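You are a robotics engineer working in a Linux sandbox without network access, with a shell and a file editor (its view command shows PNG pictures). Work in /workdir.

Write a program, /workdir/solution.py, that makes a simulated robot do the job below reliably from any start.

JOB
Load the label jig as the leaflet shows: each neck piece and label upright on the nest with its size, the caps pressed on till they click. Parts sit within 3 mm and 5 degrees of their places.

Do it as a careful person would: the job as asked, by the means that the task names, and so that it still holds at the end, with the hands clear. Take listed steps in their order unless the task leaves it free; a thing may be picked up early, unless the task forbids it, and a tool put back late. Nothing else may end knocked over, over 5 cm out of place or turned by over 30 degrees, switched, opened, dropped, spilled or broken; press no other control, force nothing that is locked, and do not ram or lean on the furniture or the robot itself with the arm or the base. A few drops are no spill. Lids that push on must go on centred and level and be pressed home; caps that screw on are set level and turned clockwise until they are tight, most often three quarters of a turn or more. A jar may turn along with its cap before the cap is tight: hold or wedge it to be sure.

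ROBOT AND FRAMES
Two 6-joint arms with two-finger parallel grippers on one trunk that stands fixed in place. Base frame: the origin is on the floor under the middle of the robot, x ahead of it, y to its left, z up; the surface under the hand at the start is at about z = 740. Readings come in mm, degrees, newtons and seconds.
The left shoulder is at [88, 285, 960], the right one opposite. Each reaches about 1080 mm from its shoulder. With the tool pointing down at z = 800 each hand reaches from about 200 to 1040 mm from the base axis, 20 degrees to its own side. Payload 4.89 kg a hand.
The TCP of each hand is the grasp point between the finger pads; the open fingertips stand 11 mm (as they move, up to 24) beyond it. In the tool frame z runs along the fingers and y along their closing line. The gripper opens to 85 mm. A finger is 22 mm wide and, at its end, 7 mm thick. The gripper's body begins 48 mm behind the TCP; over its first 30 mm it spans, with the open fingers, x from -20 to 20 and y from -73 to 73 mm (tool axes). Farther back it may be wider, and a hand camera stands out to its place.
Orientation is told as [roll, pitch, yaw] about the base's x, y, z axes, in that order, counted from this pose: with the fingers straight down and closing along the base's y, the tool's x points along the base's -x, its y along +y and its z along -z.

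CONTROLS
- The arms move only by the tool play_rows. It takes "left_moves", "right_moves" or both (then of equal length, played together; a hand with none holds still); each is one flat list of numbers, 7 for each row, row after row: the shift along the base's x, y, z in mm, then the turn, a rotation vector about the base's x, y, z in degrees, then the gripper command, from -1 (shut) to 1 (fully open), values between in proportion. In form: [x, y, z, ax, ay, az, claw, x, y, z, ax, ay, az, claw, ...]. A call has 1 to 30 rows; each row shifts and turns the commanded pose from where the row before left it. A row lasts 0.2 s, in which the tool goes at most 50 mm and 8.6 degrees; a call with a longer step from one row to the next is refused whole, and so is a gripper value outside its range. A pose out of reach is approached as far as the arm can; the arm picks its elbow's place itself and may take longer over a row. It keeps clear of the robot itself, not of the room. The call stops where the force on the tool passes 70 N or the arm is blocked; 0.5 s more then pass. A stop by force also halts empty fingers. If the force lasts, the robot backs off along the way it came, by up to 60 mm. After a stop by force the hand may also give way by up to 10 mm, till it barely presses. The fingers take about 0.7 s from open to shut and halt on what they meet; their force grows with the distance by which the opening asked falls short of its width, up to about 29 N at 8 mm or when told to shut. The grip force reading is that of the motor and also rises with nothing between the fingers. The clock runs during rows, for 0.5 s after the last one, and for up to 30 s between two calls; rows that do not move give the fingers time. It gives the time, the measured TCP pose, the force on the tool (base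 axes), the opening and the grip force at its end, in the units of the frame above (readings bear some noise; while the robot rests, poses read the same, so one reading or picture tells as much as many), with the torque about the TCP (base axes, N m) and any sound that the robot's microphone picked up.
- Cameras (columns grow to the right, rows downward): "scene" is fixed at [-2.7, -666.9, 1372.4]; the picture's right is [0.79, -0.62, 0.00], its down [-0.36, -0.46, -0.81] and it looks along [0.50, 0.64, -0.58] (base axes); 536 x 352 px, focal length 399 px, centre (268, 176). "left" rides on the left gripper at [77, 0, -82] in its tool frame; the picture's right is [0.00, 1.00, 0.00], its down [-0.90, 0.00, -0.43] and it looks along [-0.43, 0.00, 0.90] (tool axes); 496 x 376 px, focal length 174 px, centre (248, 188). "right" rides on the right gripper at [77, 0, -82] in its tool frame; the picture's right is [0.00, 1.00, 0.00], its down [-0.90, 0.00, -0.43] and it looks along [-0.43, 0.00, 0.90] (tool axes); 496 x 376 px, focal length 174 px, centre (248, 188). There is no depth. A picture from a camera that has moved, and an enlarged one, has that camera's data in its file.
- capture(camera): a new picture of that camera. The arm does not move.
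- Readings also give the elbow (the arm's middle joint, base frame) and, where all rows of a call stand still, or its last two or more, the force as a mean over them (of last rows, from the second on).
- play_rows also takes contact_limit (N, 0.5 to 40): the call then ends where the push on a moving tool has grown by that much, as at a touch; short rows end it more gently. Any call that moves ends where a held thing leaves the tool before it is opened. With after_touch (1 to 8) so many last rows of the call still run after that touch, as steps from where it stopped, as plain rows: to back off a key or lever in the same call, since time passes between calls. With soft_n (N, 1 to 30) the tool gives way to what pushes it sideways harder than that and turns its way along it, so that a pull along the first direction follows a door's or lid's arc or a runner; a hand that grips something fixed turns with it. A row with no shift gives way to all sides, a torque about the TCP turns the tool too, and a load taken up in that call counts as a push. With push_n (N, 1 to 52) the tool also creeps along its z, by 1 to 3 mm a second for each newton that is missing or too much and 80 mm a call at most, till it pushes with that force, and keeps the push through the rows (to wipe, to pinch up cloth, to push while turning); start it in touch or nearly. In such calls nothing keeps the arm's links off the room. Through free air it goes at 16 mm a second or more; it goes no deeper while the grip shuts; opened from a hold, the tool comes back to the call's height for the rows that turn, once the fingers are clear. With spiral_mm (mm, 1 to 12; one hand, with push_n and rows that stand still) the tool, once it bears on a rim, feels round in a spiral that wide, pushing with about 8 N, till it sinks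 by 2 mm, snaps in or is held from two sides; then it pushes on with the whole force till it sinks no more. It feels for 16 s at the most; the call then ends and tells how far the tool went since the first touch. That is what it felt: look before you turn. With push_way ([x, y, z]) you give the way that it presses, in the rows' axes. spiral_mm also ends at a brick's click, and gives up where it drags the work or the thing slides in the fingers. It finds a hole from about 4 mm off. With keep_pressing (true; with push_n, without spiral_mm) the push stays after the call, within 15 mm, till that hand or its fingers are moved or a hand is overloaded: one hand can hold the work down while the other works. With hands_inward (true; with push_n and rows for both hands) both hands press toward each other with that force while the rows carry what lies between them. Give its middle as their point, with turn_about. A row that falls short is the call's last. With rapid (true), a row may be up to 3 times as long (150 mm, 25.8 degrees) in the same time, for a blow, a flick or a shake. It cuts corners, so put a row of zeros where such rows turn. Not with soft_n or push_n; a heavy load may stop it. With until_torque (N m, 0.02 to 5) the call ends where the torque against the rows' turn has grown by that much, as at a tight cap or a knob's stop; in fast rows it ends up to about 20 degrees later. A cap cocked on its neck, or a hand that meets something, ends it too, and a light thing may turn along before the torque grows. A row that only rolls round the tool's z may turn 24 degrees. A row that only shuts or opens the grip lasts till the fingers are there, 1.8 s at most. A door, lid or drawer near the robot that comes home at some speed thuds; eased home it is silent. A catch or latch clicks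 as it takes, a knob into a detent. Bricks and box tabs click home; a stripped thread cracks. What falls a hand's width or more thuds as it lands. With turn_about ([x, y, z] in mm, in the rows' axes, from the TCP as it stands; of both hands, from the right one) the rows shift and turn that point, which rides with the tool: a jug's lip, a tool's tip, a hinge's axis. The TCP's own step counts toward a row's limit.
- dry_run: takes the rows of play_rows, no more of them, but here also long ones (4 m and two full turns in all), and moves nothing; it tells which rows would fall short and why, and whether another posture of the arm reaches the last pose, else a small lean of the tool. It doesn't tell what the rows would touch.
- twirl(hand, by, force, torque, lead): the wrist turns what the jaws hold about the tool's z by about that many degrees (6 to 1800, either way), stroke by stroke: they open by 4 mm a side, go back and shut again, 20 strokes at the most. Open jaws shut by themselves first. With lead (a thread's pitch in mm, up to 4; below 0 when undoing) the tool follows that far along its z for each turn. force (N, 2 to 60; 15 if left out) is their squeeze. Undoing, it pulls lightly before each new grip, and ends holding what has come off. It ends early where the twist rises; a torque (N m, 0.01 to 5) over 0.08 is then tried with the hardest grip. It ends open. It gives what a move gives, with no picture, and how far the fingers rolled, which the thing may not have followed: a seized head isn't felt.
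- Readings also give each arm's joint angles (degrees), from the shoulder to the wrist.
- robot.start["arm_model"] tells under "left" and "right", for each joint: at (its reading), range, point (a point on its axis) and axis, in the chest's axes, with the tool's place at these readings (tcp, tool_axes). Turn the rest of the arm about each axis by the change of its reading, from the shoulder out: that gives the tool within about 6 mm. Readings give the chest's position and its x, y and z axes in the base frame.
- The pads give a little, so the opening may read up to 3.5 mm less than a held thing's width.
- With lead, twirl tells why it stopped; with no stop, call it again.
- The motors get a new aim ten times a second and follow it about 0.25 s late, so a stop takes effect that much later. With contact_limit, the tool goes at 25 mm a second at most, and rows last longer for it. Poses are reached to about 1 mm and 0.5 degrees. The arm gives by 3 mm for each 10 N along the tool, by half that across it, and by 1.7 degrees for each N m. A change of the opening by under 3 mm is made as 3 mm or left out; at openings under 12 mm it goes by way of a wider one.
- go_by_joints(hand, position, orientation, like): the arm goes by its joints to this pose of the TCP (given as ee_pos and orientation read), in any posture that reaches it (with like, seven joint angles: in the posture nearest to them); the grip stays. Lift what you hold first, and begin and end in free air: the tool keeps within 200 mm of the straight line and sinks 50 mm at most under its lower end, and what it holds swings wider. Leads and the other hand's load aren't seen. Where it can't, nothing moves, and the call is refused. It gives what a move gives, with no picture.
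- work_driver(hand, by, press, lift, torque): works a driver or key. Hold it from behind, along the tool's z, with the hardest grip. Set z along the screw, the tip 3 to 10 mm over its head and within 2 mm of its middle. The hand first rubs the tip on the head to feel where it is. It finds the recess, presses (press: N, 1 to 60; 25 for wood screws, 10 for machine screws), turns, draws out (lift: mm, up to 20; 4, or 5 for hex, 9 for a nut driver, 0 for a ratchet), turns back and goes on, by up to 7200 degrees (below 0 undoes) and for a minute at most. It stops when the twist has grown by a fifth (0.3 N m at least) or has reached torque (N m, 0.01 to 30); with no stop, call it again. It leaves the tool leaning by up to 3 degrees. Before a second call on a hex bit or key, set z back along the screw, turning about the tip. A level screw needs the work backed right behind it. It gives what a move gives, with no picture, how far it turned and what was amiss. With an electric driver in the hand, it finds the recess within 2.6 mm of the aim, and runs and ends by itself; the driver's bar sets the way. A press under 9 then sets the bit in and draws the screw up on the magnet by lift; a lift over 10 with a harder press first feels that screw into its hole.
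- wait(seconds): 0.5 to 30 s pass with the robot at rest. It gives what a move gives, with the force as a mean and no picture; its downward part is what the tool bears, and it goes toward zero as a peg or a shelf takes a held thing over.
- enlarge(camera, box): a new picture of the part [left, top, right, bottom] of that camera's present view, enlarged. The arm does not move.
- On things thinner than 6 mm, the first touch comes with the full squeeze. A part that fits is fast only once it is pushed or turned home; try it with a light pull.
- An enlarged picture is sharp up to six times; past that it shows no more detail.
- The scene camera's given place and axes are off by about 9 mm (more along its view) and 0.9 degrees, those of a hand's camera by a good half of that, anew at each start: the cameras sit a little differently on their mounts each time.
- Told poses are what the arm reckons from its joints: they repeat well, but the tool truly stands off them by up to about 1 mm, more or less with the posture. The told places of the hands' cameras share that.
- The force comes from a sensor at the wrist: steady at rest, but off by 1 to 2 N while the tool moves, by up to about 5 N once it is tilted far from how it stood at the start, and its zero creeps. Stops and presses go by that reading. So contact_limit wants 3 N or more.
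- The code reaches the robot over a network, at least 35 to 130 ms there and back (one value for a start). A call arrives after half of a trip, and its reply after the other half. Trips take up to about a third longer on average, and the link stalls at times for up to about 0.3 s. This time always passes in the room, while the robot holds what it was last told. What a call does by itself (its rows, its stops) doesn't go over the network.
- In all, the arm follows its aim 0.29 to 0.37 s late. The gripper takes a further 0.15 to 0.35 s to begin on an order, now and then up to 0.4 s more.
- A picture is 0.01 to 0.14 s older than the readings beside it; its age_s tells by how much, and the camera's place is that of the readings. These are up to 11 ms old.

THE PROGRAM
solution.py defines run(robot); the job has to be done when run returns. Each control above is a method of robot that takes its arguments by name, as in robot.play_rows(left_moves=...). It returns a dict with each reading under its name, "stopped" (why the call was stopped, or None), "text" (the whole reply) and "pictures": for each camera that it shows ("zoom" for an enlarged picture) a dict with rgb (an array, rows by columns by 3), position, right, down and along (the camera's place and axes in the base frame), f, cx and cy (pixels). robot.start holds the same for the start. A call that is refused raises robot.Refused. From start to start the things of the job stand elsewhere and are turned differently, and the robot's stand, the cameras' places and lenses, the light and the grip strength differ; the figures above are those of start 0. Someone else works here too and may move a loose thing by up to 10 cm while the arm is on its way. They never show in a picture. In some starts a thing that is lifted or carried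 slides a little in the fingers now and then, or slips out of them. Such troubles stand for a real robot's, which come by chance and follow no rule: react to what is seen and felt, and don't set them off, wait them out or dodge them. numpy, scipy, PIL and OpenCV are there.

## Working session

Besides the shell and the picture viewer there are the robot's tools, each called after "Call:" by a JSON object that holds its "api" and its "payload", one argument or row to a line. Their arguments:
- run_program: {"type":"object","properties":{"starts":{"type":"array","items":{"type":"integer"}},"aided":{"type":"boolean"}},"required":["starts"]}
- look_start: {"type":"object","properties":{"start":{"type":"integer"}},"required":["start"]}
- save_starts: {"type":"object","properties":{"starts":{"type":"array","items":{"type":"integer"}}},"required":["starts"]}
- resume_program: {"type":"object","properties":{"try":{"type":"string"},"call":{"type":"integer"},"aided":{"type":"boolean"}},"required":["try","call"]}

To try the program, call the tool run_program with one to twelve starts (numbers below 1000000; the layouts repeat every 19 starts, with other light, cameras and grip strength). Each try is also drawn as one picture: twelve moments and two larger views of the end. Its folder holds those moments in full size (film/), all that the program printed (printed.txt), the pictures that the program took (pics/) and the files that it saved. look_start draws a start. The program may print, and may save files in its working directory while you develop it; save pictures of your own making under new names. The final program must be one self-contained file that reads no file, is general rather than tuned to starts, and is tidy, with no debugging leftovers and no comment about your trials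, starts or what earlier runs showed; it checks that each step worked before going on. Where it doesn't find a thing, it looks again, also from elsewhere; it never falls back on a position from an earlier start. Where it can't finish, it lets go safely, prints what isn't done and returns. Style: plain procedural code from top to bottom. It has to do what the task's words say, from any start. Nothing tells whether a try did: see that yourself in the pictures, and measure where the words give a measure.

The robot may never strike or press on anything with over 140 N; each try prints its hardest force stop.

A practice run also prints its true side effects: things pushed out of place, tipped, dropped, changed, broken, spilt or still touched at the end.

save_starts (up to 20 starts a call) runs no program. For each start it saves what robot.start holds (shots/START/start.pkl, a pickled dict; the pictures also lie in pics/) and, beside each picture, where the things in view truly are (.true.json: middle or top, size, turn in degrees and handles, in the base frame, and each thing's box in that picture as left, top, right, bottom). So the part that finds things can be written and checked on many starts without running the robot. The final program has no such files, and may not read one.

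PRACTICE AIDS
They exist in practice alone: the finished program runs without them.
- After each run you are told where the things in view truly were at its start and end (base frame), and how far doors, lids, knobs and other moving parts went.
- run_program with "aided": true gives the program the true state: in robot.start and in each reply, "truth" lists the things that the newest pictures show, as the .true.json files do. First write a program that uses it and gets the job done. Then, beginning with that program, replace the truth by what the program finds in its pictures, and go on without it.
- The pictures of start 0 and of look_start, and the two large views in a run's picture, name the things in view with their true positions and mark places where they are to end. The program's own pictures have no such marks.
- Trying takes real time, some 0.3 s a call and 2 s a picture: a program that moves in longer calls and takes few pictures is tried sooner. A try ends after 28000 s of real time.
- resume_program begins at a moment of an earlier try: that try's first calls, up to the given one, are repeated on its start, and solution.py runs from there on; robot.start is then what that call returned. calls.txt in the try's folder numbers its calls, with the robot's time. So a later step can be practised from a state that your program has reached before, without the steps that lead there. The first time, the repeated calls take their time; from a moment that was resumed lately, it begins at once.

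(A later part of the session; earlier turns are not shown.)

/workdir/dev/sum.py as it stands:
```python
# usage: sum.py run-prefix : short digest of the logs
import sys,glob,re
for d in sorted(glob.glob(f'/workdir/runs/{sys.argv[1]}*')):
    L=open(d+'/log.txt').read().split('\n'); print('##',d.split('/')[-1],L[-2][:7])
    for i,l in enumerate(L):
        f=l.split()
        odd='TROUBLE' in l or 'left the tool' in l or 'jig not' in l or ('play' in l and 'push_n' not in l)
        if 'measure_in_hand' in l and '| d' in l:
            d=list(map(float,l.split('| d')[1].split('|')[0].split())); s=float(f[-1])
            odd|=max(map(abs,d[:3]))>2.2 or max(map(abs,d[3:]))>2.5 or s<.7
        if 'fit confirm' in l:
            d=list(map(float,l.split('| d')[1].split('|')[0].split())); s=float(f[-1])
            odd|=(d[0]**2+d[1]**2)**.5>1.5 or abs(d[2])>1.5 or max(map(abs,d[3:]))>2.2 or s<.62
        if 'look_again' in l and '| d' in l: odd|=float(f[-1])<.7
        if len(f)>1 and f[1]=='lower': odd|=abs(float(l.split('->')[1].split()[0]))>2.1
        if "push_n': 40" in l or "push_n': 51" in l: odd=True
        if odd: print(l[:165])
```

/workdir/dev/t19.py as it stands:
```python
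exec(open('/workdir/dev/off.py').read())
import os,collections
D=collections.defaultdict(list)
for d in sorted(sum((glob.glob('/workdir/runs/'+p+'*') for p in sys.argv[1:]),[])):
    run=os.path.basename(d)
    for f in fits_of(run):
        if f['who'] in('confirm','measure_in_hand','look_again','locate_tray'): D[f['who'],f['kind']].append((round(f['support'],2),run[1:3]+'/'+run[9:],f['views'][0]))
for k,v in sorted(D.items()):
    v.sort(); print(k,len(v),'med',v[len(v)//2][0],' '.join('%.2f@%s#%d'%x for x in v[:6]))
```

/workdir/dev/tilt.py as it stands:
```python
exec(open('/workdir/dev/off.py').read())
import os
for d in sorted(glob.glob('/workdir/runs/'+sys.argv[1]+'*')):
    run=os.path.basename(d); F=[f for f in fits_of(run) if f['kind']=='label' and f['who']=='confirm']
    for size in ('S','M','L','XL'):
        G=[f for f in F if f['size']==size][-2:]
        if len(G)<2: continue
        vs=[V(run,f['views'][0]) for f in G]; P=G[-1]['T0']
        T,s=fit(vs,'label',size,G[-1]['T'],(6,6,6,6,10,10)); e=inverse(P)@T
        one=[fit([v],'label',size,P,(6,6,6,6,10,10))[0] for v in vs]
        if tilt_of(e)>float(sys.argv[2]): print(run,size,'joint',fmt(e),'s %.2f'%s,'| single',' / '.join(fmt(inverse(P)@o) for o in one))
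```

Call:
{"api": "run_program", "payload": {
  "starts": [81,82,83,84,85,86,87,88,89,90,91,92]
}}

```text
start 81: the program ran to its end; ended at 625 s after 636 calls; force stops 0; side effects: none; picture: runs/056_start81/film.png
truly, at the start (base frame, mm): label jig plate middle [495.0, -50.0, 757.0], turned -90.0 degrees; silicone pad middle [413.0, 313.0, 752.0], turned -89.0 degrees; small neck piece middle [582.0, 180.0, 756.0], turned -89.0 degrees; small neck label middle [435.0, -247.0, 755.0], turned -90.0 degrees; silicone pad middle [415.0, 175.0, 752.0], turned -89.0 degrees; medium neck piece middle [499.0, 178.0, 756.0], turned -89.0 degrees; medium neck label middle [575.0, -247.0, 755.0], turned -90.0 degrees; silicone pad middle [327.0, 311.0, 752.0], turned -89.0 degrees; large neck piece middle [579.0, 316.0, 756.0], turned -89.0 degrees; large neck label middle [365.0, -247.0, 755.0], turned -90.0 degrees; silicone pad middle [329.0, 174.0, 752.0], turned -89.0 degrees; extra large neck piece middle [497.0, 314.0, 756.0], turned -89.0 degrees; extra large neck label middle [505.0, -247.0, 755.0], turned -90.0 degrees; window guide middle [460.0, -375.0, 765.0], turned 0.0 degrees; window guide middle [460.0, -450.0, 765.0], turned 0.0 degrees; clamp cap middle [647.0, -332.0, 748.0], turned 40.0 degrees
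truly, at the end (base frame, mm): label jig plate middle [495.0, -50.0, 757.0], turned -90.0 degrees; silicone pad middle [547.0, 10.0, 756.0], turned -90.0 degrees; small neck piece middle [546.0, 9.0, 761.0], turned -90.0 degrees; small neck label middle [546.0, 11.0, 762.0], turned -91.0 degrees; silicone pad middle [547.0, -110.0, 756.0], turned -90.0 degrees; medium neck piece middle [547.0, -110.0, 761.0], turned -90.0 degrees; medium neck label middle [547.0, -110.0, 762.0], turned -90.0 degrees; silicone pad middle [457.0, 10.0, 756.0], turned -90.0 degrees; large neck piece middle [456.0, 10.0, 761.0], turned -90.0 degrees; large neck label middle [456.0, 10.0, 762.0], turned -90.0 degrees; silicone pad middle [457.0, -110.0, 756.0], turned -90.0 degrees; extra large neck piece middle [457.0, -110.0, 761.0], turned -90.0 degrees; extra large neck label middle [456.0, -110.0, 762.0], turned -90.0 degrees; window guide middle [546.0, -49.0, 772.0], turned -90.0 degrees; window guide middle [457.0, -49.0, 772.0], turned 90.0 degrees; clamp cap middle [456.0, -174.0, 773.0], turned 40.0 degrees
Trying again: the neck piece does not sit true.
Trying again: the neck piece does not sit true.
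The jig is loaded.

start 82: the program ran to its end; ended at 626 s after 589 calls; force stops 0; side effects: none; picture: runs/056_start82/film.png
truly, at the start (base frame, mm): label jig plate middle [495.0, 50.0, 757.0], turned -90.0 degrees; silicone pad middle [418.0, 414.0, 752.0], turned -90.0 degrees; small neck piece middle [585.0, 277.0, 756.0], turned -90.0 degrees; small neck label middle [435.0, -147.0, 755.0], turned -90.0 degrees; silicone pad middle [418.0, 276.0, 752.0], turned -90.0 degrees; medium neck piece middle [502.0, 277.0, 756.0], turned -90.0 degrees; medium neck label middle [575.0, -147.0, 755.0], turned -90.0 degrees; silicone pad middle [311.0, 473.0, 752.0], turned -65.0 degrees; large neck piece middle [585.0, 413.0, 756.0], turned -90.0 degrees; large neck label middle [365.0, -147.0, 755.0], turned -90.0 degrees; silicone pad middle [305.0, 312.0, 752.0], turned -169.0 degrees; extra large neck piece middle [502.0, 413.0, 756.0], turned -90.0 degrees; extra large neck label middle [505.0, -147.0, 755.0], turned -90.0 degrees; window guide middle [460.0, -275.0, 765.0], turned 0.0 degrees; window guide middle [460.0, -350.0, 765.0], turned 0.0 degrees; clamp cap middle [602.0, -223.0, 756.0], turned 106.0 degrees
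truly, at the end (base frame, mm): label jig plate middle [495.0, 50.0, 757.0], turned -90.0 degrees; silicone pad middle [547.0, 110.0, 756.0], turned -90.0 degrees; small neck piece middle [546.0, 110.0, 761.0], turned -90.0 degrees; small neck label middle [546.0, 110.0, 762.0], turned -90.0 degrees; silicone pad middle [547.0, -9.0, 756.0], turned -90.0 degrees; medium neck piece middle [547.0, -9.0, 761.0], turned -89.0 degrees; medium neck label middle [547.0, -9.0, 762.0], turned -90.0 degrees; silicone pad middle [457.0, 110.0, 756.0], turned -90.0 degrees; large neck piece middle [455.0, 110.0, 761.0], turned -90.0 degrees; large neck label middle [456.0, 110.0, 762.0], turned -90.0 degrees; silicone pad middle [457.0, -9.0, 756.0], turned -90.0 degrees; extra large neck piece middle [457.0, -10.0, 761.0], turned -89.0 degrees; extra large neck label middle [456.0, -10.0, 762.0], turned -90.0 degrees; window guide middle [546.0, 51.0, 772.0], turned 90.0 degrees; window guide middle [457.0, 50.0, 772.0], turned 90.0 degrees; clamp cap middle [456.0, -74.0, 773.0], turned 106.0 degrees
The jig is loaded.

start 83: the program ran to its end; ended at 664 s after 686 calls; force stops 0; side effects: none; picture: runs/056_start83/film.png
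truly, at the start (base frame, mm): label jig plate middle [545.0, -100.0, 757.0], turned -90.0 degrees; silicone pad middle [468.0, 264.0, 752.0], turned -90.0 degrees; small neck piece middle [635.0, 127.0, 756.0], turned -90.0 degrees; small neck label middle [485.0, -297.0, 755.0], turned -90.0 degrees; silicone pad middle [468.0, 126.0, 752.0], turned -90.0 degrees; medium neck piece middle [552.0, 127.0, 756.0], turned -90.0 degrees; medium neck label middle [625.0, -297.0, 755.0], turned -90.0 degrees; silicone pad middle [358.0, 284.0, 752.0], turned 30.0 degrees; large neck piece middle [635.0, 263.0, 756.0], turned -90.0 degrees; large neck label middle [415.0, -297.0, 755.0], turned -90.0 degrees; silicone pad middle [382.0, 126.0, 752.0], turned -90.0 degrees; extra large neck piece middle [552.0, 263.0, 756.0], turned -90.0 degrees; extra large neck label middle [555.0, -297.0, 755.0], turned -90.0 degrees; window guide middle [510.0, -425.0, 765.0], turned 0.0 degrees; window guide middle [510.0, -500.0, 765.0], turned 0.0 degrees; clamp cap middle [685.0, -397.0, 748.0], turned -8.0 degrees
truly, at the end (base frame, mm): label jig plate middle [545.0, -100.0, 757.0], turned -90.0 degrees; silicone pad middle [597.0, -39.0, 756.0], turned -90.0 degrees; small neck piece middle [598.0, -40.0, 761.0], turned -90.0 degrees; small neck label middle [596.0, -40.0, 762.0], turned -90.0 degrees; silicone pad middle [597.0, -159.0, 756.0], turned -90.0 degrees; medium neck piece middle [598.0, -160.0, 761.0], turned -90.0 degrees; medium neck label middle [596.0, -160.0, 762.0], turned -90.0 degrees; silicone pad middle [507.0, -39.0, 756.0], turned 90.0 degrees; large neck piece middle [507.0, -40.0, 761.0], turned -90.0 degrees; large neck label middle [506.0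, -40.0, 762.0], turned -90.0 degrees; silicone pad middle [507.0, -159.0, 756.0], turned -90.0 degrees; extra large neck piece middle [507.0, -160.0, 761.0], turned -90.0 degrees; extra large neck label middle [506.0, -160.0, 762.0], turned -91.0 degrees; window guide middle [597.0, -99.0, 772.0], turned -90.0 degrees; window guide middle [506.0, -100.0, 772.0], turned -90.0 degrees; clamp cap middle [506.0, -224.0, 773.0], turned -8.0 degrees
Trying again: the neck piece does not sit true.
The jig is loaded.

start 84: the program ran to its end; ended at 783 s after 859 calls; force stops 0; side effects: none; picture: runs/056_start84/film.png
truly, at the start (base frame, mm): label jig plate middle [445.0, -50.0, 757.0], turned -90.0 degrees; silicone pad middle [368.0, 314.0, 752.0], turned -90.0 degrees; small neck piece middle [535.0, 177.0, 756.0], turned -90.0 degrees; small neck label middle [385.0, -247.0, 755.0], turned -90.0 degrees; silicone pad middle [368.0, 176.0, 752.0], turned -90.0 degrees; medium neck piece middle [452.0, 177.0, 756.0], turned -90.0 degrees; medium neck label middle [525.0, -247.0, 755.0], turned -90.0 degrees; large neck piece middle [535.0, 313.0, 756.0], turned -90.0 degrees; large neck label middle [315.0, -247.0, 755.0], turned -90.0 degrees; silicone pad middle [267.0, 122.0, 752.0], turned 177.0 degrees; extra large neck piece middle [452.0, 313.0, 756.0], turned -90.0 degrees; extra large neck label middle [455.0, -247.0, 755.0], turned -90.0 degrees; window guide middle [410.0, -375.0, 765.0], turned 0.0 degrees; window guide middle [410.0, -450.0, 765.0], turned 0.0 degrees; clamp cap middle [574.0, -238.0, 756.0], turned -100.0 degrees; clamp cap middle [420.0, -314.0, 756.0], turned -90.0 degrees
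truly, at the end (base frame, mm): label jig plate middle [445.0, -50.0, 757.0], turned -90.0 degrees; silicone pad middle [497.0, 10.0, 756.0], turned -90.0 degrees; small neck piece middle [496.0, 10.0, 761.0], turned -90.0 degrees; small neck label middle [496.0, 10.0, 762.0], turned -91.0 degrees; silicone pad middle [498.0, -110.0, 756.0], turned -90.0 degrees; medium neck piece middle [497.0, -109.0, 761.0], turned -90.0 degrees; medium neck label middle [496.0, -110.0, 762.0], turned -90.0 degrees; silicone pad middle [407.0, 10.0, 756.0], turned 90.0 degrees; large neck piece middle [408.0, 10.0, 761.0], turned -90.0 degrees; large neck label middle [406.0, 11.0, 762.0], turned -91.0 degrees; silicone pad middle [407.0, -109.0, 756.0], turned 90.0 degrees; extra large neck piece middle [406.0, -109.0, 761.0], turned -89.0 degrees; extra large neck label middle [407.0, -110.0, 762.0], turned -90.0 degrees; window guide middle [496.0, -50.0, 772.0], turned 90.0 degrees; window guide middle [406.0, -50.0, 772.0], turned -90.0 degrees; clamp cap middle [406.0, 74.0, 773.0], turned -100.0 degrees
Trying again: the neck piece does not sit true.
Trying again: a cap is not in the fingers.
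The jig is loaded.

start 85: the program ran to its end; ended at 549 s after 548 calls; force stops 0; side effects: none; picture: runs/056_start85/film.png
truly, at the start (base frame, mm): label jig plate middle [495.0, 0.0, 757.0], turned -90.0 degrees; silicone pad middle [418.0, 364.0, 752.0], turned -90.0 degrees; small neck piece middle [585.0, 227.0, 756.0], turned -90.0 degrees; small neck label middle [435.0, -197.0, 755.0], turned -90.0 degrees; silicone pad middle [418.0, 226.0, 752.0], turned -90.0 degrees; medium neck piece middle [502.0, 227.0, 756.0], turned -90.0 degrees; medium neck label middle [575.0, -197.0, 755.0], turned -90.0 degrees; silicone pad middle [294.0, 388.0, 752.0], turned -83.0 degrees; large neck piece middle [585.0, 363.0, 756.0], turned -90.0 degrees; large neck label middle [365.0, -197.0, 755.0], turned -90.0 degrees; silicone pad middle [332.0, 226.0, 752.0], turned -90.0 degrees; extra large neck piece middle [502.0, 363.0, 756.0], turned -90.0 degrees; extra large neck label middle [505.0, -197.0, 755.0], turned -90.0 degrees; window guide middle [460.0, -325.0, 765.0], turned 0.0 degrees; window guide middle [460.0, -400.0, 765.0], turned 0.0 degrees; clamp cap middle [575.0, -276.0, 756.0], turned 100.0 degrees
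truly, at the end (base frame, mm): label jig plate middle [495.0, 0.0, 757.0], turned -90.0 degrees; silicone pad middle [548.0, 60.0, 756.0], turned -90.0 degrees; small neck piece middle [548.0, 60.0, 761.0], turned -90.0 degrees; small neck label middle [546.0, 60.0, 762.0], turned -90.0 degrees; silicone pad middle [547.0, -59.0, 756.0], turned -90.0 degrees; medium neck piece middle [548.0, -61.0, 761.0], turned -90.0 degrees; medium neck label middle [545.0, -60.0, 762.0], turned -90.0 degrees; silicone pad middle [457.0, 60.0, 756.0], turned -90.0 degrees; large neck piece middle [458.0, 60.0, 761.0], turned -90.0 degrees; large neck label middle [457.0, 60.0, 762.0], turned -90.0 degrees; silicone pad middle [457.0, -60.0, 756.0], turned -90.0 degrees; extra large neck piece middle [458.0, -60.0, 761.0], turned -90.0 degrees; extra large neck label middle [455.0, -60.0, 762.0], turned -90.0 degrees; window guide middle [546.0, -1.0, 772.0], turned -90.0 degrees; window guide middle [456.0, 1.0, 772.0], turned 90.0 degrees; clamp cap middle [456.0, -124.0, 773.0], turned 100.0 degrees
The jig is loaded.

start 86: the program ran to its end; ended at 619 s after 580 calls; force stops 0; side effects: none; picture: runs/056_start86/film.png
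truly, at the start (base frame, mm): label jig plate middle [595.0, 0.0, 757.0], turned -90.0 degrees; silicone pad middle [528.0, 356.0, 752.0], turned 88.0 degrees; small neck piece middle [685.0, 227.0, 756.0], turned -90.0 degrees; small neck label middle [535.0, -197.0, 755.0], turned -90.0 degrees; silicone pad middle [518.0, 226.0, 752.0], turned -90.0 degrees; medium neck piece middle [602.0, 227.0, 756.0], turned -90.0 degrees; medium neck label middle [675.0, -197.0, 755.0], turned -90.0 degrees; silicone pad middle [431.0, 397.0, 752.0], turned 105.0 degrees; large neck piece middle [685.0, 363.0, 756.0], turned -90.0 degrees; large neck label middle [465.0, -197.0, 755.0], turned -90.0 degrees; silicone pad middle [390.0, 210.0, 751.0], turned 85.0 degrees; extra large neck piece middle [602.0, 363.0, 756.0], turned -90.0 degrees; extra large neck label middle [605.0, -197.0, 755.0], turned -90.0 degrees; window guide middle [560.0, -325.0, 765.0], turned 0.0 degrees; window guide middle [560.0, -400.0, 765.0], turned 0.0 degrees; clamp cap middle [640.0, -264.0, 756.0], turned -90.0 degrees
truly, at the end (base frame, mm): label jig plate middle [595.0, 0.0, 757.0], turned -90.0 degrees; silicone pad middle [647.0, 60.0, 756.0], turned 90.0 degrees; small neck piece middle [647.0, 60.0, 761.0], turned -90.0 degrees; small neck label middle [646.0, 59.0, 762.0], turned -90.0 degrees; silicone pad middle [647.0, -60.0, 756.0], turned -90.0 degrees; medium neck piece middle [648.0, -61.0, 761.0], turned -90.0 degrees; medium neck label middle [646.0, -60.0, 762.0], turned -90.0 degrees; silicone pad middle [557.0, 60.0, 756.0], turned 90.0 degrees; large neck piece middle [557.0, 59.0, 761.0], turned -90.0 degrees; large neck label middle [556.0, 60.0, 762.0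], turned -89.0 degrees; silicone pad middle [557.0, -61.0, 756.0], turned 90.0 degrees; extra large neck piece middle [558.0, -60.0, 761.0], turned -90.0 degrees; extra large neck label middle [556.0, -60.0, 762.0], turned -90.0 degrees; window guide middle [646.0, 0.0, 772.0], turned -90.0 degrees; window guide middle [557.0, -1.0, 772.0], turned -90.0 degrees; clamp cap middle [556.0, 124.0, 773.0], turned -90.0 degrees
The jig is loaded.

start 87: the program ran to its end; ended at 638 s after 621 calls; force stops 0; side effects: none; picture: runs/056_start87/film.png
truly, at the start (base frame, mm): label jig plate middle [545.0, -100.0, 757.0], turned -90.0 degrees; silicone pad middle [468.0, 264.0, 752.0], turned -90.0 degrees; small neck piece middle [635.0, 127.0, 756.0], turned -90.0 degrees; small neck label middle [485.0, -297.0, 755.0], turned -90.0 degrees; silicone pad middle [468.0, 126.0, 752.0], turned -90.0 degrees; medium neck piece middle [552.0, 127.0, 756.0], turned -90.0 degrees; medium neck label middle [625.0, -297.0, 755.0], turned -90.0 degrees; silicone pad middle [336.0, 240.0, 750.0], turned -89.0 degrees; large neck piece middle [635.0, 263.0, 756.0], turned -90.0 degrees; large neck label middle [415.0, -297.0, 755.0], turned -90.0 degrees; silicone pad middle [351.0, 112.0, 752.0], turned 120.0 degrees; extra large neck piece middle [552.0, 263.0, 756.0], turned -90.0 degrees; extra large neck label middle [555.0, -297.0, 755.0], turned -90.0 degrees; window guide middle [510.0, -425.0, 765.0], turned 0.0 degrees; window guide middle [510.0, -500.0, 765.0], turned 0.0 degrees; clamp cap middle [655.0, -373.0, 756.0], turned 28.0 degrees
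truly, at the end (base frame, mm): label jig plate middle [545.0, -100.0, 757.0], turned -90.0 degrees; silicone pad middle [597.0, -39.0, 756.0], turned -90.0 degrees; small neck piece middle [597.0, -40.0, 761.0], turned -90.0 degrees; small neck label middle [596.0, -40.0, 762.0], turned -90.0 degrees; silicone pad middle [597.0, -159.0, 756.0], turned -90.0 degrees; medium neck piece middle [598.0, -159.0, 761.0], turned -90.0 degrees; medium neck label middle [596.0, -160.0, 762.0], turned -90.0 degrees; silicone pad middle [507.0, -40.0, 756.0], turned -90.0 degrees; large neck piece middle [507.0, -40.0, 761.0], turned -90.0 degrees; large neck label middle [505.0, -40.0, 762.0], turned -90.0 degrees; silicone pad middle [507.0, -160.0, 756.0], turned 90.0 degrees; extra large neck piece middle [507.0, -160.0, 761.0], turned -90.0 degrees; extra large neck label middle [506.0, -160.0, 762.0], turned -90.0 degrees; window guide middle [596.0, -100.0, 772.0], turned -90.0 degrees; window guide middle [505.0, -100.0, 772.0], turned 90.0 degrees; clamp cap middle [506.0, -224.0, 773.0], turned 28.0 degrees
The jig is loaded.

start 88: the program ran to its end; ended at 575 s after 570 calls; force stops 0; side effects: none; picture: runs/056_start88/film.png
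truly, at the start (base frame, mm): label jig plate middle [545.0, -150.0, 757.0], turned -90.0 degrees; silicone pad middle [468.0, 214.0, 752.0], turned -90.0 degrees; small neck piece middle [635.0, 77.0, 756.0], turned -90.0 degrees; small neck label middle [485.0, -347.0, 755.0], turned -90.0 degrees; silicone pad middle [468.0, 76.0, 752.0], turned -90.0 degrees; medium neck piece middle [552.0, 77.0, 756.0], turned -90.0 degrees; medium neck label middle [625.0, -347.0, 755.0], turned -90.0 degrees; silicone pad middle [363.0, 261.0, 752.0], turned 163.0 degrees; large neck piece middle [635.0, 213.0, 756.0], turned -90.0 degrees; large neck label middle [415.0, -347.0, 755.0], turned -90.0 degrees; silicone pad middle [365.0, 131.0, 752.0], turned -93.0 degrees; extra large neck piece middle [552.0, 213.0, 756.0], turned -90.0 degrees; extra large neck label middle [555.0, -347.0, 755.0], turned -90.0 degrees; window guide middle [510.0, -475.0, 765.0], turned 0.0 degrees; window guide middle [510.0, -550.0, 765.0], turned 0.0 degrees; clamp cap middle [635.0, -412.0, 756.0], turned -96.0 degrees
truly, at the end (base frame, mm): label jig plate middle [487.0, -160.0, 757.0], turned -89.0 degrees; silicone pad middle [538.0, -99.0, 756.0], turned -89.0 degrees; small neck piece middle [539.0, -100.0, 761.0], turned -89.0 degrees; small neck label middle [536.0, -99.0, 762.0], turned -89.0 degrees; silicone pad middle [540.0, -219.0, 756.0], turned -89.0 degrees; medium neck piece middle [540.0, -220.0, 761.0], turned -89.0 degrees; medium neck label middle [540.0, -220.0, 762.0], turned -89.0 degrees; silicone pad middle [448.0, -102.0, 756.0], turned 91.0 degrees; large neck piece middle [448.0, -102.0, 761.0], turned -89.0 degrees; large neck label middle [448.0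, -101.0, 762.0], turned -89.0 degrees; silicone pad middle [450.0, -221.0, 756.0], turned -89.0 degrees; extra large neck piece middle [450.0, -221.0, 761.0], turned -89.0 degrees; extra large neck label middle [450.0, -221.0, 762.0], turned -89.0 degrees; window guide middle [449.0, -161.0, 772.0], turned -89.0 degrees; window guide middle [539.0, -160.0, 772.0], turned -89.0 degrees; clamp cap middle [451.0, -285.0, 773.0], turned -95.0 degrees
Trying again: the right camera sees too little of the jig.
The jig is loaded.

start 89: the program ran to its end; ended at 690 s after 784 calls; force stops 0; side effects: none; picture: runs/056_start89/film.png
truly, at the start (base frame, mm): label jig plate middle [445.0, -50.0, 757.0], turned -90.0 degrees; silicone pad middle [368.0, 314.0, 752.0], turned -90.0 degrees; small neck piece middle [535.0, 177.0, 756.0], turned -90.0 degrees; small neck label middle [385.0, -247.0, 755.0], turned -90.0 degrees; silicone pad middle [368.0, 176.0, 752.0], turned -90.0 degrees; medium neck piece middle [452.0, 177.0, 756.0], turned -90.0 degrees; medium neck label middle [525.0, -247.0, 755.0], turned -90.0 degrees; silicone pad middle [257.0, 346.0, 752.0], turned -179.0 degrees; large neck piece middle [535.0, 313.0, 756.0], turned -90.0 degrees; large neck label middle [315.0, -247.0, 755.0], turned -90.0 degrees; silicone pad middle [281.0, 204.0, 752.0], turned 79.0 degrees; extra large neck piece middle [452.0, 313.0, 756.0], turned -90.0 degrees; extra large neck label middle [455.0, -247.0, 755.0], turned -90.0 degrees; window guide middle [410.0, -375.0, 765.0], turned 0.0 degrees; window guide middle [410.0, -450.0, 765.0], turned 0.0 degrees; clamp cap middle [571.0, -379.0, 756.0], turned 111.0 degrees
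truly, at the end (base frame, mm): label jig plate middle [445.0, -50.0, 757.0], turned -90.0 degrees; silicone pad middle [407.0, -110.0, 756.0], turned -90.0 degrees; small neck piece middle [498.0, 10.0, 761.0], turned -90.0 degrees; small neck label middle [496.0, 10.0, 762.0], turned -91.0 degrees; silicone pad middle [497.0, -110.0, 756.0], turned -90.0 degrees; medium neck piece middle [496.0, -110.0, 761.0], turned -90.0 degrees; medium neck label middle [496.0, -110.0, 762.0], turned -90.0 degrees; silicone pad middle [407.0, 10.0, 756.0], turned -90.0 degrees; large neck piece middle [407.0, 10.0, 761.0], turned -90.0 degrees; large neck label middle [406.0, 10.0, 762.0], turned -89.0 degrees; silicone pad middle [497.0, 10.0, 756.0], turned 90.0 degrees; extra large neck piece middle [407.0, -110.0, 761.0], turned -90.0 degrees; extra large neck label middle [406.0, -110.0, 762.0], turned -90.0 degrees; window guide middle [496.0, -49.0, 772.0], turned 90.0 degrees; window guide middle [406.0, -50.0, 772.0], turned -90.0 degrees; clamp cap middle [406.0, -174.0, 773.0], turned 112.0 degrees
Trying again: the left hand stopped on its way (stopped in row 10 (left hand): the held thing left the tool; the commanded pose is now the measured one).
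Trying again: a label is not in the fingers.
The jig is loaded.

start 90: the program ran to its end; ended at 948 s after 946 calls; force stops 0; side effects: none; picture: runs/056_start90/film.png
truly, at the start (base frame, mm): label jig plate middle [595.0, 50.0, 757.0], turned -90.0 degrees; silicone pad middle [518.0, 414.0, 752.0], turned -90.0 degrees; small neck piece middle [685.0, 277.0, 756.0], turned -90.0 degrees; small neck label middle [535.0, -147.0, 755.0], turned -90.0 degrees; silicone pad middle [518.0, 276.0, 752.0], turned -90.0 degrees; medium neck piece middle [602.0, 277.0, 756.0], turned -90.0 degrees; medium neck label middle [675.0, -147.0, 755.0], turned -90.0 degrees; silicone pad middle [403.0, 439.0, 752.0], turned 89.0 degrees; large neck piece middle [685.0, 413.0, 756.0], turned -90.0 degrees; large neck label middle [465.0, -147.0, 755.0], turned -90.0 degrees; silicone pad middle [387.0, 259.0, 750.0], turned -84.0 degrees; extra large neck piece middle [602.0, 413.0, 756.0], turned -90.0 degrees; extra large neck label middle [605.0, -147.0, 755.0], turned -90.0 degrees; window guide middle [560.0, -275.0, 765.0], turned 0.0 degrees; window guide middle [560.0, -350.0, 765.0], turned 0.0 degrees; clamp cap middle [716.0, -229.0, 756.0], turned -111.0 degrees
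truly, at the end (base frame, mm): label jig plate middle [565.0, 45.0, 757.0], turned -90.0 degrees; silicone pad middle [617.0, 105.0, 756.0], turned -90.0 degrees; small neck piece middle [617.0, 105.0, 761.0], turned -90.0 degrees; small neck label middle [616.0, 106.0, 762.0], turned -87.0 degrees; silicone pad middle [618.0, -15.0, 756.0], turned -90.0 degrees; medium neck piece middle [618.0, -15.0, 761.0], turned -89.0 degrees; medium neck label middle [617.0, -15.0, 762.0], turned -90.0 degrees; silicone pad middle [527.0, 104.0, 756.0], turned 90.0 degrees; large neck piece middle [527.0, 104.0, 761.0], turned -90.0 degrees; large neck label middle [526.0, 105.0, 762.0], turned -90.0 degrees; silicone pad middle [527.0, -15.0, 756.0], turned -90.0 degrees; extra large neck piece middle [527.0, -13.0, 761.0], turned -89.0 degrees; extra large neck label middle [527.0, -15.0, 762.0], turned -90.0 degrees; window guide middle [617.0, 45.0, 772.0], turned -90.0 degrees; window guide middle [526.0, 44.0, 772.0], turned -90.0 degrees; clamp cap middle [527.0, -80.0, 773.0], turned -111.0 degrees
Trying again: the right camera sees too little of the jig.
Trying again: the neck piece does not sit true.
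Trying again: the neck piece does not sit true.
Trying again: a label is not in the fingers.
Trying again: a label is not in the fingers.
The jig is loaded.

start 91: the program ran to its end; ended at 684 s after 700 calls; force stops 0; side effects: none; picture: runs/056_start91/film.png
truly, at the start (base frame, mm): label jig plate middle [445.0, 0.0, 757.0], turned -90.0 degrees; silicone pad middle [368.0, 364.0, 752.0], turned -90.0 degrees; small neck piece middle [535.0, 227.0, 756.0], turned -90.0 degrees; small neck label middle [385.0, -197.0, 755.0], turned -90.0 degrees; silicone pad middle [368.0, 226.0, 752.0], turned -90.0 degrees; medium neck piece middle [452.0, 227.0, 756.0], turned -90.0 degrees; medium neck label middle [525.0, -197.0, 755.0], turned -90.0 degrees; silicone pad middle [249.0, 378.0, 752.0], turned 65.0 degrees; large neck piece middle [535.0, 363.0, 756.0], turned -90.0 degrees; large neck label middle [315.0, -197.0, 755.0], turned -90.0 degrees; silicone pad middle [255.0, 244.0, 752.0], turned 135.0 degrees; extra large neck piece middle [452.0, 363.0, 756.0], turned -90.0 degrees; extra large neck label middle [455.0, -197.0, 755.0], turned -90.0 degrees; window guide middle [410.0, -325.0, 765.0], turned 0.0 degrees; window guide middle [410.0, -400.0, 765.0], turned 0.0 degrees; clamp cap middle [596.0, -268.0, 749.0], turned 93.0 degrees
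truly, at the end (base frame, mm): label jig plate middle [445.0, 0.0, 757.0], turned -90.0 degrees; silicone pad middle [497.0, 60.0, 756.0], turned -90.0 degrees; small neck piece middle [497.0, 61.0, 761.0], turned -90.0 degrees; small neck label middle [496.0, 60.0, 762.0], turned -90.0 degrees; silicone pad middle [498.0, -60.0, 756.0], turned -90.0 degrees; medium neck piece middle [498.0, -59.0, 761.0], turned -90.0 degrees; medium neck label middle [495.0, -59.0, 762.0], turned -90.0 degrees; silicone pad middle [407.0, 60.0, 756.0], turned 90.0 degrees; large neck piece middle [407.0, 61.0, 761.0], turned -90.0 degrees; large neck label middle [406.0, 59.0, 762.0], turned -91.0 degrees; silicone pad middle [407.0, -60.0, 756.0], turned 90.0 degrees; extra large neck piece middle [407.0, -60.0, 761.0], turned -90.0 degrees; extra large neck label middle [405.0, -60.0, 762.0], turned -90.0 degrees; window guide middle [496.0, 0.0, 772.0], turned 90.0 degrees; window guide middle [406.0, 0.0, 772.0], turned -90.0 degrees; clamp cap middle [496.0, -124.0, 773.0], turned 141.0 degrees
The jig is loaded.

start 92: the program ran to its end; ended at 564 s after 593 calls; force stops 0; side effects: none; picture: runs/056_start92/film.png
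truly, at the start (base frame, mm): label jig plate middle [445.0, -100.0, 757.0], turned -90.0 degrees; silicone pad middle [368.0, 264.0, 752.0], turned -90.0 degrees; small neck piece middle [535.0, 127.0, 756.0], turned -90.0 degrees; small neck label middle [379.0, -294.0, 755.0], turned -90.0 degrees; silicone pad middle [368.0, 126.0, 752.0], turned -90.0 degrees; medium neck piece middle [452.0, 127.0, 756.0], turned -90.0 degrees; medium neck label middle [519.0, -294.0, 755.0], turned -90.0 degrees; silicone pad middle [275.0, 324.0, 752.0], turned 108.0 degrees; large neck piece middle [535.0, 263.0, 756.0], turned -90.0 degrees; large neck label middle [309.0, -294.0, 755.0], turned -90.0 degrees; silicone pad middle [282.0, 126.0, 752.0], turned -90.0 degrees; extra large neck piece middle [452.0, 263.0, 756.0], turned -90.0 degrees; extra large neck label middle [449.0, -294.0, 755.0], turned -90.0 degrees; window guide middle [404.0, -422.0, 765.0], turned 0.0 degrees; window guide middle [403.0, -497.0, 765.0], turned 0.0 degrees; clamp cap middle [591.0, -392.0, 748.0], turned -122.0 degrees
truly, at the end (base frame, mm): label jig plate middle [445.0, -100.0, 757.0], turned -90.0 degrees; silicone pad middle [497.0, -40.0, 756.0], turned -90.0 degrees; small neck piece middle [497.0, -40.0, 761.0], turned -90.0 degrees; small neck label middle [496.0, -40.0, 762.0], turned -91.0 degrees; silicone pad middle [497.0, -160.0, 756.0], turned -90.0 degrees; medium neck piece middle [497.0, -159.0, 761.0], turned -90.0 degrees; medium neck label middle [496.0, -160.0, 762.0], turned -90.0 degrees; silicone pad middle [407.0, -40.0, 756.0], turned 90.0 degrees; large neck piece middle [407.0, -40.0, 761.0], turned -90.0 degrees; large neck label middle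 [406.0, -39.0, 762.0], turned -91.0 degrees; silicone pad middle [407.0, -160.0, 756.0], turned -90.0 degrees; extra large neck piece middle [406.0, -160.0, 761.0], turned -89.0 degrees; extra large neck label middle [405.0, -160.0, 762.0], turned -90.0 degrees; window guide middle [496.0, -99.0, 772.0], turned 90.0 degrees; window guide middle [407.0, -100.0, 772.0], turned -90.0 degrees; clamp cap middle [406.0, -224.0, 773.0], turned -122.0 degrees
Trying again: the neck piece does not sit true.
The jig is loaded.
```

```bash
cd /workdir; python3 dev/tilt.py 056 2.2; for d in runs/056*; do echo -n "$(grep -c 'snap' $d/log.txt) "; done; echo; python3 dev/t19.py 056 | cut -c1-110; python3 dev/sum.py 056_start90 | cut -c1-170;  python3 dev/sum.py 056_start84 | cut -c1-170; python3 dev/sum.py 056_start89 | cut -c1-170
```

```text
4 4 4 4 4 4 4 4 4 4 4 4 
('confirm', 'cap') 96 med 1.0 0.93@56/87#142 0.94@56/89#160 0.94@56/91#155 0.95@56/84#184 0.95@56/84#185 0.96@
('confirm', 'guide') 48 med 0.95 0.80@56/89#110 0.81@56/89#103 0.84@56/90#117 0.84@56/91#80 0.84@56/91#84 0.85
('confirm', 'label') 94 med 1.0 0.99@56/85#139 0.99@56/85#143 0.99@56/85#147 0.99@56/85#151 0.99@56/88#153 0.9
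('confirm', 'neck piece') 102 med 0.95 0.92@56/83#76 0.92@56/88#67 0.93@56/81#76 0.93@56/82#56 0.93@56/82#64 0
('confirm', 'pad') 96 med 0.84 0.67@56/84#48 0.68@56/86#52 0.69@56/85#48 0.70@56/92#52 0.71@56/82#47 0.72@56/8
('locate_tray', 'tray') 36 med 0.92 0.81@56/84#22 0.82@56/82#21 0.82@56/84#148 0.82@56/89#172 0.85@56/86#21 0.
('look_again', 'cap') 74 med 0.92 0.57@56/91#117 0.59@56/84#139 0.60@56/90#165 0.64@56/87#127 0.65@56/83#128 0
('look_again', 'guide') 24 med 0.97 0.76@56/91#81 0.79@56/90#111 0.81@56/86#81 0.81@56/89#104 0.90@56/90#106 0
('look_again', 'label') 49 med 1.0 0.99@56/82#152 0.99@56/85#136 0.99@56/85#140 0.99@56/85#144 0.99@56/85#148 
('look_again', 'neck piece') 48 med 0.94 0.92@56/81#80 0.92@56/83#80 0.92@56/84#54 0.92@56/85#66 0.92@56/86#57
('look_again', 'pad') 49 med 1.0 0.97@56/85#32 0.97@56/89#36 0.97@56/92#36 0.98@56/85#36 0.98@56/87#36 0.98@56
('measure_in_hand', 'cap') 48 med 1.0 0.92@56/89#134 0.98@56/90#142 1.00@56/81#125 1.00@56/81#132 1.00@56/81#1
('measure_in_hand', 'guide') 26 med 1.0 0.93@56/90#108 1.00@56/81#100 1.00@56/81#104 1.00@56/82#79 1.00@56/82#
('measure_in_hand', 'label') 46 med 0.88 0.80@56/91#166 0.81@56/83#161 0.81@56/91#158 0.83@56/81#159 0.83@56/8
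('measure_in_hand', 'neck piece') 48 med 0.98 0.83@56/84#68 0.86@56/90#90 0.88@56/82#67 0.88@56/89#90 0.88@56/
('measure_in_hand', 'pad') 51 med 1.0 0.80@56/91#46 0.91@56/88#52 0.96@56/87#38 0.96@56/88#57 0.97@56/92#47 0.
## 056_start90  947.3 
 154.7    lower -37.3 -59.9 23.4 90.1 -0.0 0.2 -> 2.3 err -0.7 -0.1 2.3 0.2 0.0 -0.2 [1.1, 1.0, -0.9] [0.07, 0.1, 0.0] stopped in row 14 (left hand):
 158.6    lower -37.4 -60.2 23.2 90.1 -0.2 0.3 -> 2.4 err -0.3 -0.5 2.4 -0.3 0.3 -0.2 [0.5, 0.3, -0.7] [0.02, 0.03, 0.02] stopped in row 8 (left hand): 
 162.2    lower -36.5 -60.2 23.2 90.1 -0.2 0.3 -> 2.6 err -0.5 0.1 2.6 0.2 -0.2 0.1 [-0.3, 0.4, -0.9] [0.06, -0.06, 0.0] stopped in row 8 (left hand): 
 260.2    fit confirm [71] neck piece S | 49.4 60.3 7.7 -89.6 -0.1 -0.1 | d -0.3 -2.6 -0.3 0.4 -0.1 -0.1 | s 0.96
 260.2 TROUBLE confirm the neck piece does not sit true
 306.8    fit measure_in_hand [83] neck piece XL | -37.2 -56.3 40.7 -92.9 2.7 1.1 | d -4.1 0.5 0.1 -2.3 2.9 1.2 | s 1.00
 346.9    fit confirm [91] neck piece L | -39.6 60.0 7.6 -90.0 0.2 -0.2 | d -0.0 -1.6 -0.4 -0.0 0.2 -0.2 | s 0.95
 350.9    fit confirm [96] neck piece L | -39.8 60.3 8.3 -90.0 0.1 -0.2 | d -0.3 -1.8 0.3 -0.0 0.1 -0.2 | s 0.95
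 350.9 TROUBLE confirm the neck piece does not sit true
 393.9    fit measure_in_hand [108] guide None | 49.8 -0.3 38.2 -88.9 -2.4 0.3 | d 0.6 -1.0 -1.4 0.9 -2.8 0.0 | s 0.93
 396.8    lower 51.6 -1.3 42.2 -90.9 2.4 -0.8 -> 13.6 err -1.2 -0.3 13.5 0.2 -1.3 -0.4 [-0.2, 0.4, 1.1] [-0.17, -0.03, -0.01] stopped in row 10 (right hand)
 400.4    lower 52.1 -2.0 42.6 -90.7 4.1 -0.9 -> 8.0 err -1.4 -1.1 7.9 -0.2 0.3 0.2 [-0.3, 2.3, 1.6] [-0.29, -0.06, -0.02] stopped in row 8 (right hand):
 421.8    fit measure_in_hand [113] guide None | -39.0 -0.9 39.9 90.5 2.9 -0.5 | d -0.9 0.4 0.4 0.2 3.0 -0.0 | s 1.00
 607.7    fit look_again [165] cap None | -11.7 -339.6 13.6 179.6 0.5 -1.1 | d -0.7 -0.0 1.1 0.0 -0.2 1.2 | s 0.60
 623.2    lower -62.9 -338.9 23.8 -0.3 -33.0 -0.0 -> -2.2 err -0.7 0.2 -2.2 0.1 -0.2 0.2 [1.0, -1.0, 0.6] [0.14, 0.1, 0.06] stopped in row 21 (right hand)
 652.4    lower -62.9 -338.9 23.8 -0.3 -33.0 -0.0 -> -2.3 err -1.8 0.3 -1.6 -0.0 0.2 0.1 [1.2, -1.6, 0.9] [0.2, 0.09, 0.1] stopped in row 20 (right hand)
 712.1    play {'rapid': True} stopped in row 23 (right hand): the held thing left the tool; the commanded pose is now the measured one [] [615.7, 104.5, 793.8] [0.1
 712.1 TROUBLE bring_label a label is not in the fingers
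 712.1 TROUBLE put a label is not in the fingers
 746.0    lower 33.8 51.0 38.1 32.1 20.0 0.0 -> -2.7 err 0.4 0.8 -2.7 0.2 0.0 0.1 [-0.3, -0.4, -0.3] [0.03, -0.01, -0.04] 
 765.3    lower 74.0 70.7 38.1 23.4 -20.0 0.0 -> -2.2 err -0.8 0.2 -2.0 0.1 -0.2 -0.0 [0.5, -1.1, 2.3] [0.12, 0.08, 0.05] 
 811.7    play {'rapid': True} stopped in row 16 (right hand): the held thing left the tool; the commanded pose is now the measured one [] [524.1, -14.7, 794.4] [0.0
 811.7 TROUBLE bring_label a label is not in the fingers
 811.7 TROUBLE put a label is not in the fingers
 929.4    lower 27.7 60.0 37.3 0.0 20.0 0.0 -> -2.3 err 0.3 -0.0 -2.3 0.0 0.0 -0.2 [-0.8, 0.1, 0.3] [-0.05, -0.07, -0.01] 
 942.0    fit confirm [245] label S | 51.3 61.7 9.7 -87.5 0.3 -0.3 | d -1.7 0.3 0.2 2.5 0.3 -0.3 | s 1.00
## 056_start84  782.5 
 164.5    fit confirm [51] pad None | -37.7 -58.4 0.7 -89.8 -1.5 0.8 | d -1.6 0.3 0.7 0.2 -1.5 0.8 | s 0.95
 228.4    fit confirm [65] neck piece XL | -39.5 -59.5 7.9 -89.0 0.3 0.2 | d -0.5 -1.5 -0.1 1.0 0.3 0.2 | s 0.95
 250.8    fit confirm [69] neck piece L | -36.5 60.2 7.9 -90.1 0.3 -0.0 | d -0.2 1.5 -0.1 -0.1 0.3 -0.0 | s 0.95
 254.7    fit confirm [74] neck piece L | -36.4 60.6 8.4 -90.3 0.1 -0.2 | d -0.6 1.6 0.4 -0.3 0.1 -0.2 | s 0.94
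 254.7 TROUBLE confirm the neck piece does not sit true
 470.2    fit look_again [139] cap None | -40.4 -343.4 12.6 180.0 0.4 -1.4 | d 0.6 0.6 0.4 -0.0 -0.4 1.2 | s 0.59
 516.7    lower -45.8 -355.0 23.8 60.1 -33.0 0.0 -> -2.2 err -1.2 -0.2 -1.9 -0.3 -0.4 -0.2 [0.0, -1.0, 0.7] [0.14, -0.09, 0.02] stopped in row 20 (right hand)
 534.7 TROUBLE take a cap is not in the fingers
## 056_start89  689.7 
 103.6    play {} stopped in row 10 (left hand): the held thing left the tool; the commanded pose is now the measured one [] [407.6, -108.2, 825.5] [0.7, -0.3, -0.3]
 103.6 TROUBLE put the left hand stopped on its way (stopped in row 10 (left hand): the held thing left the tool; the commanded pose is now the measured one)
 317.1    fit measure_in_hand [102] guide None | 51.9 0.3 35.2 90.3 -3.3 -0.1 | d -0.2 -0.2 -3.9 0.1 -3.2 -0.1 | s 1.00
 320.8    lower 51.7 2.5 45.0 89.9 3.0 -0.4 -> 2.7 err -0.7 -0.5 2.7 0.2 -0.3 -0.4 [0.0, -0.5, 2.5] [-0.13, 0.11, -0.08] stopped in row 14 (right hand)
 336.7    fit measure_in_hand [106] guide None | -37.9 -1.0 39.6 89.9 2.6 -0.4 | d -1.6 -0.4 0.1 0.1 2.9 0.0 | s 1.00
 486.1    lower -46.1 -354.8 23.8 60.1 -33.0 0.0 -> -2.2 err -1.6 -0.1 -1.6 0.1 -0.3 -0.0 [1.5, -0.3, 1.6] [-0.06, 0.18, 0.05] stopped in row 20 (right hand)
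 617.3    play {'rapid': True} stopped in row 20 (right hand): the held thing left the tool; the commanded pose is now the measured one [] [494.1, -111.4, 794.3] [0.
 617.3 TROUBLE bring_label a label is not in the fingers
 617.3 TROUBLE put a label is not in the fingers
```

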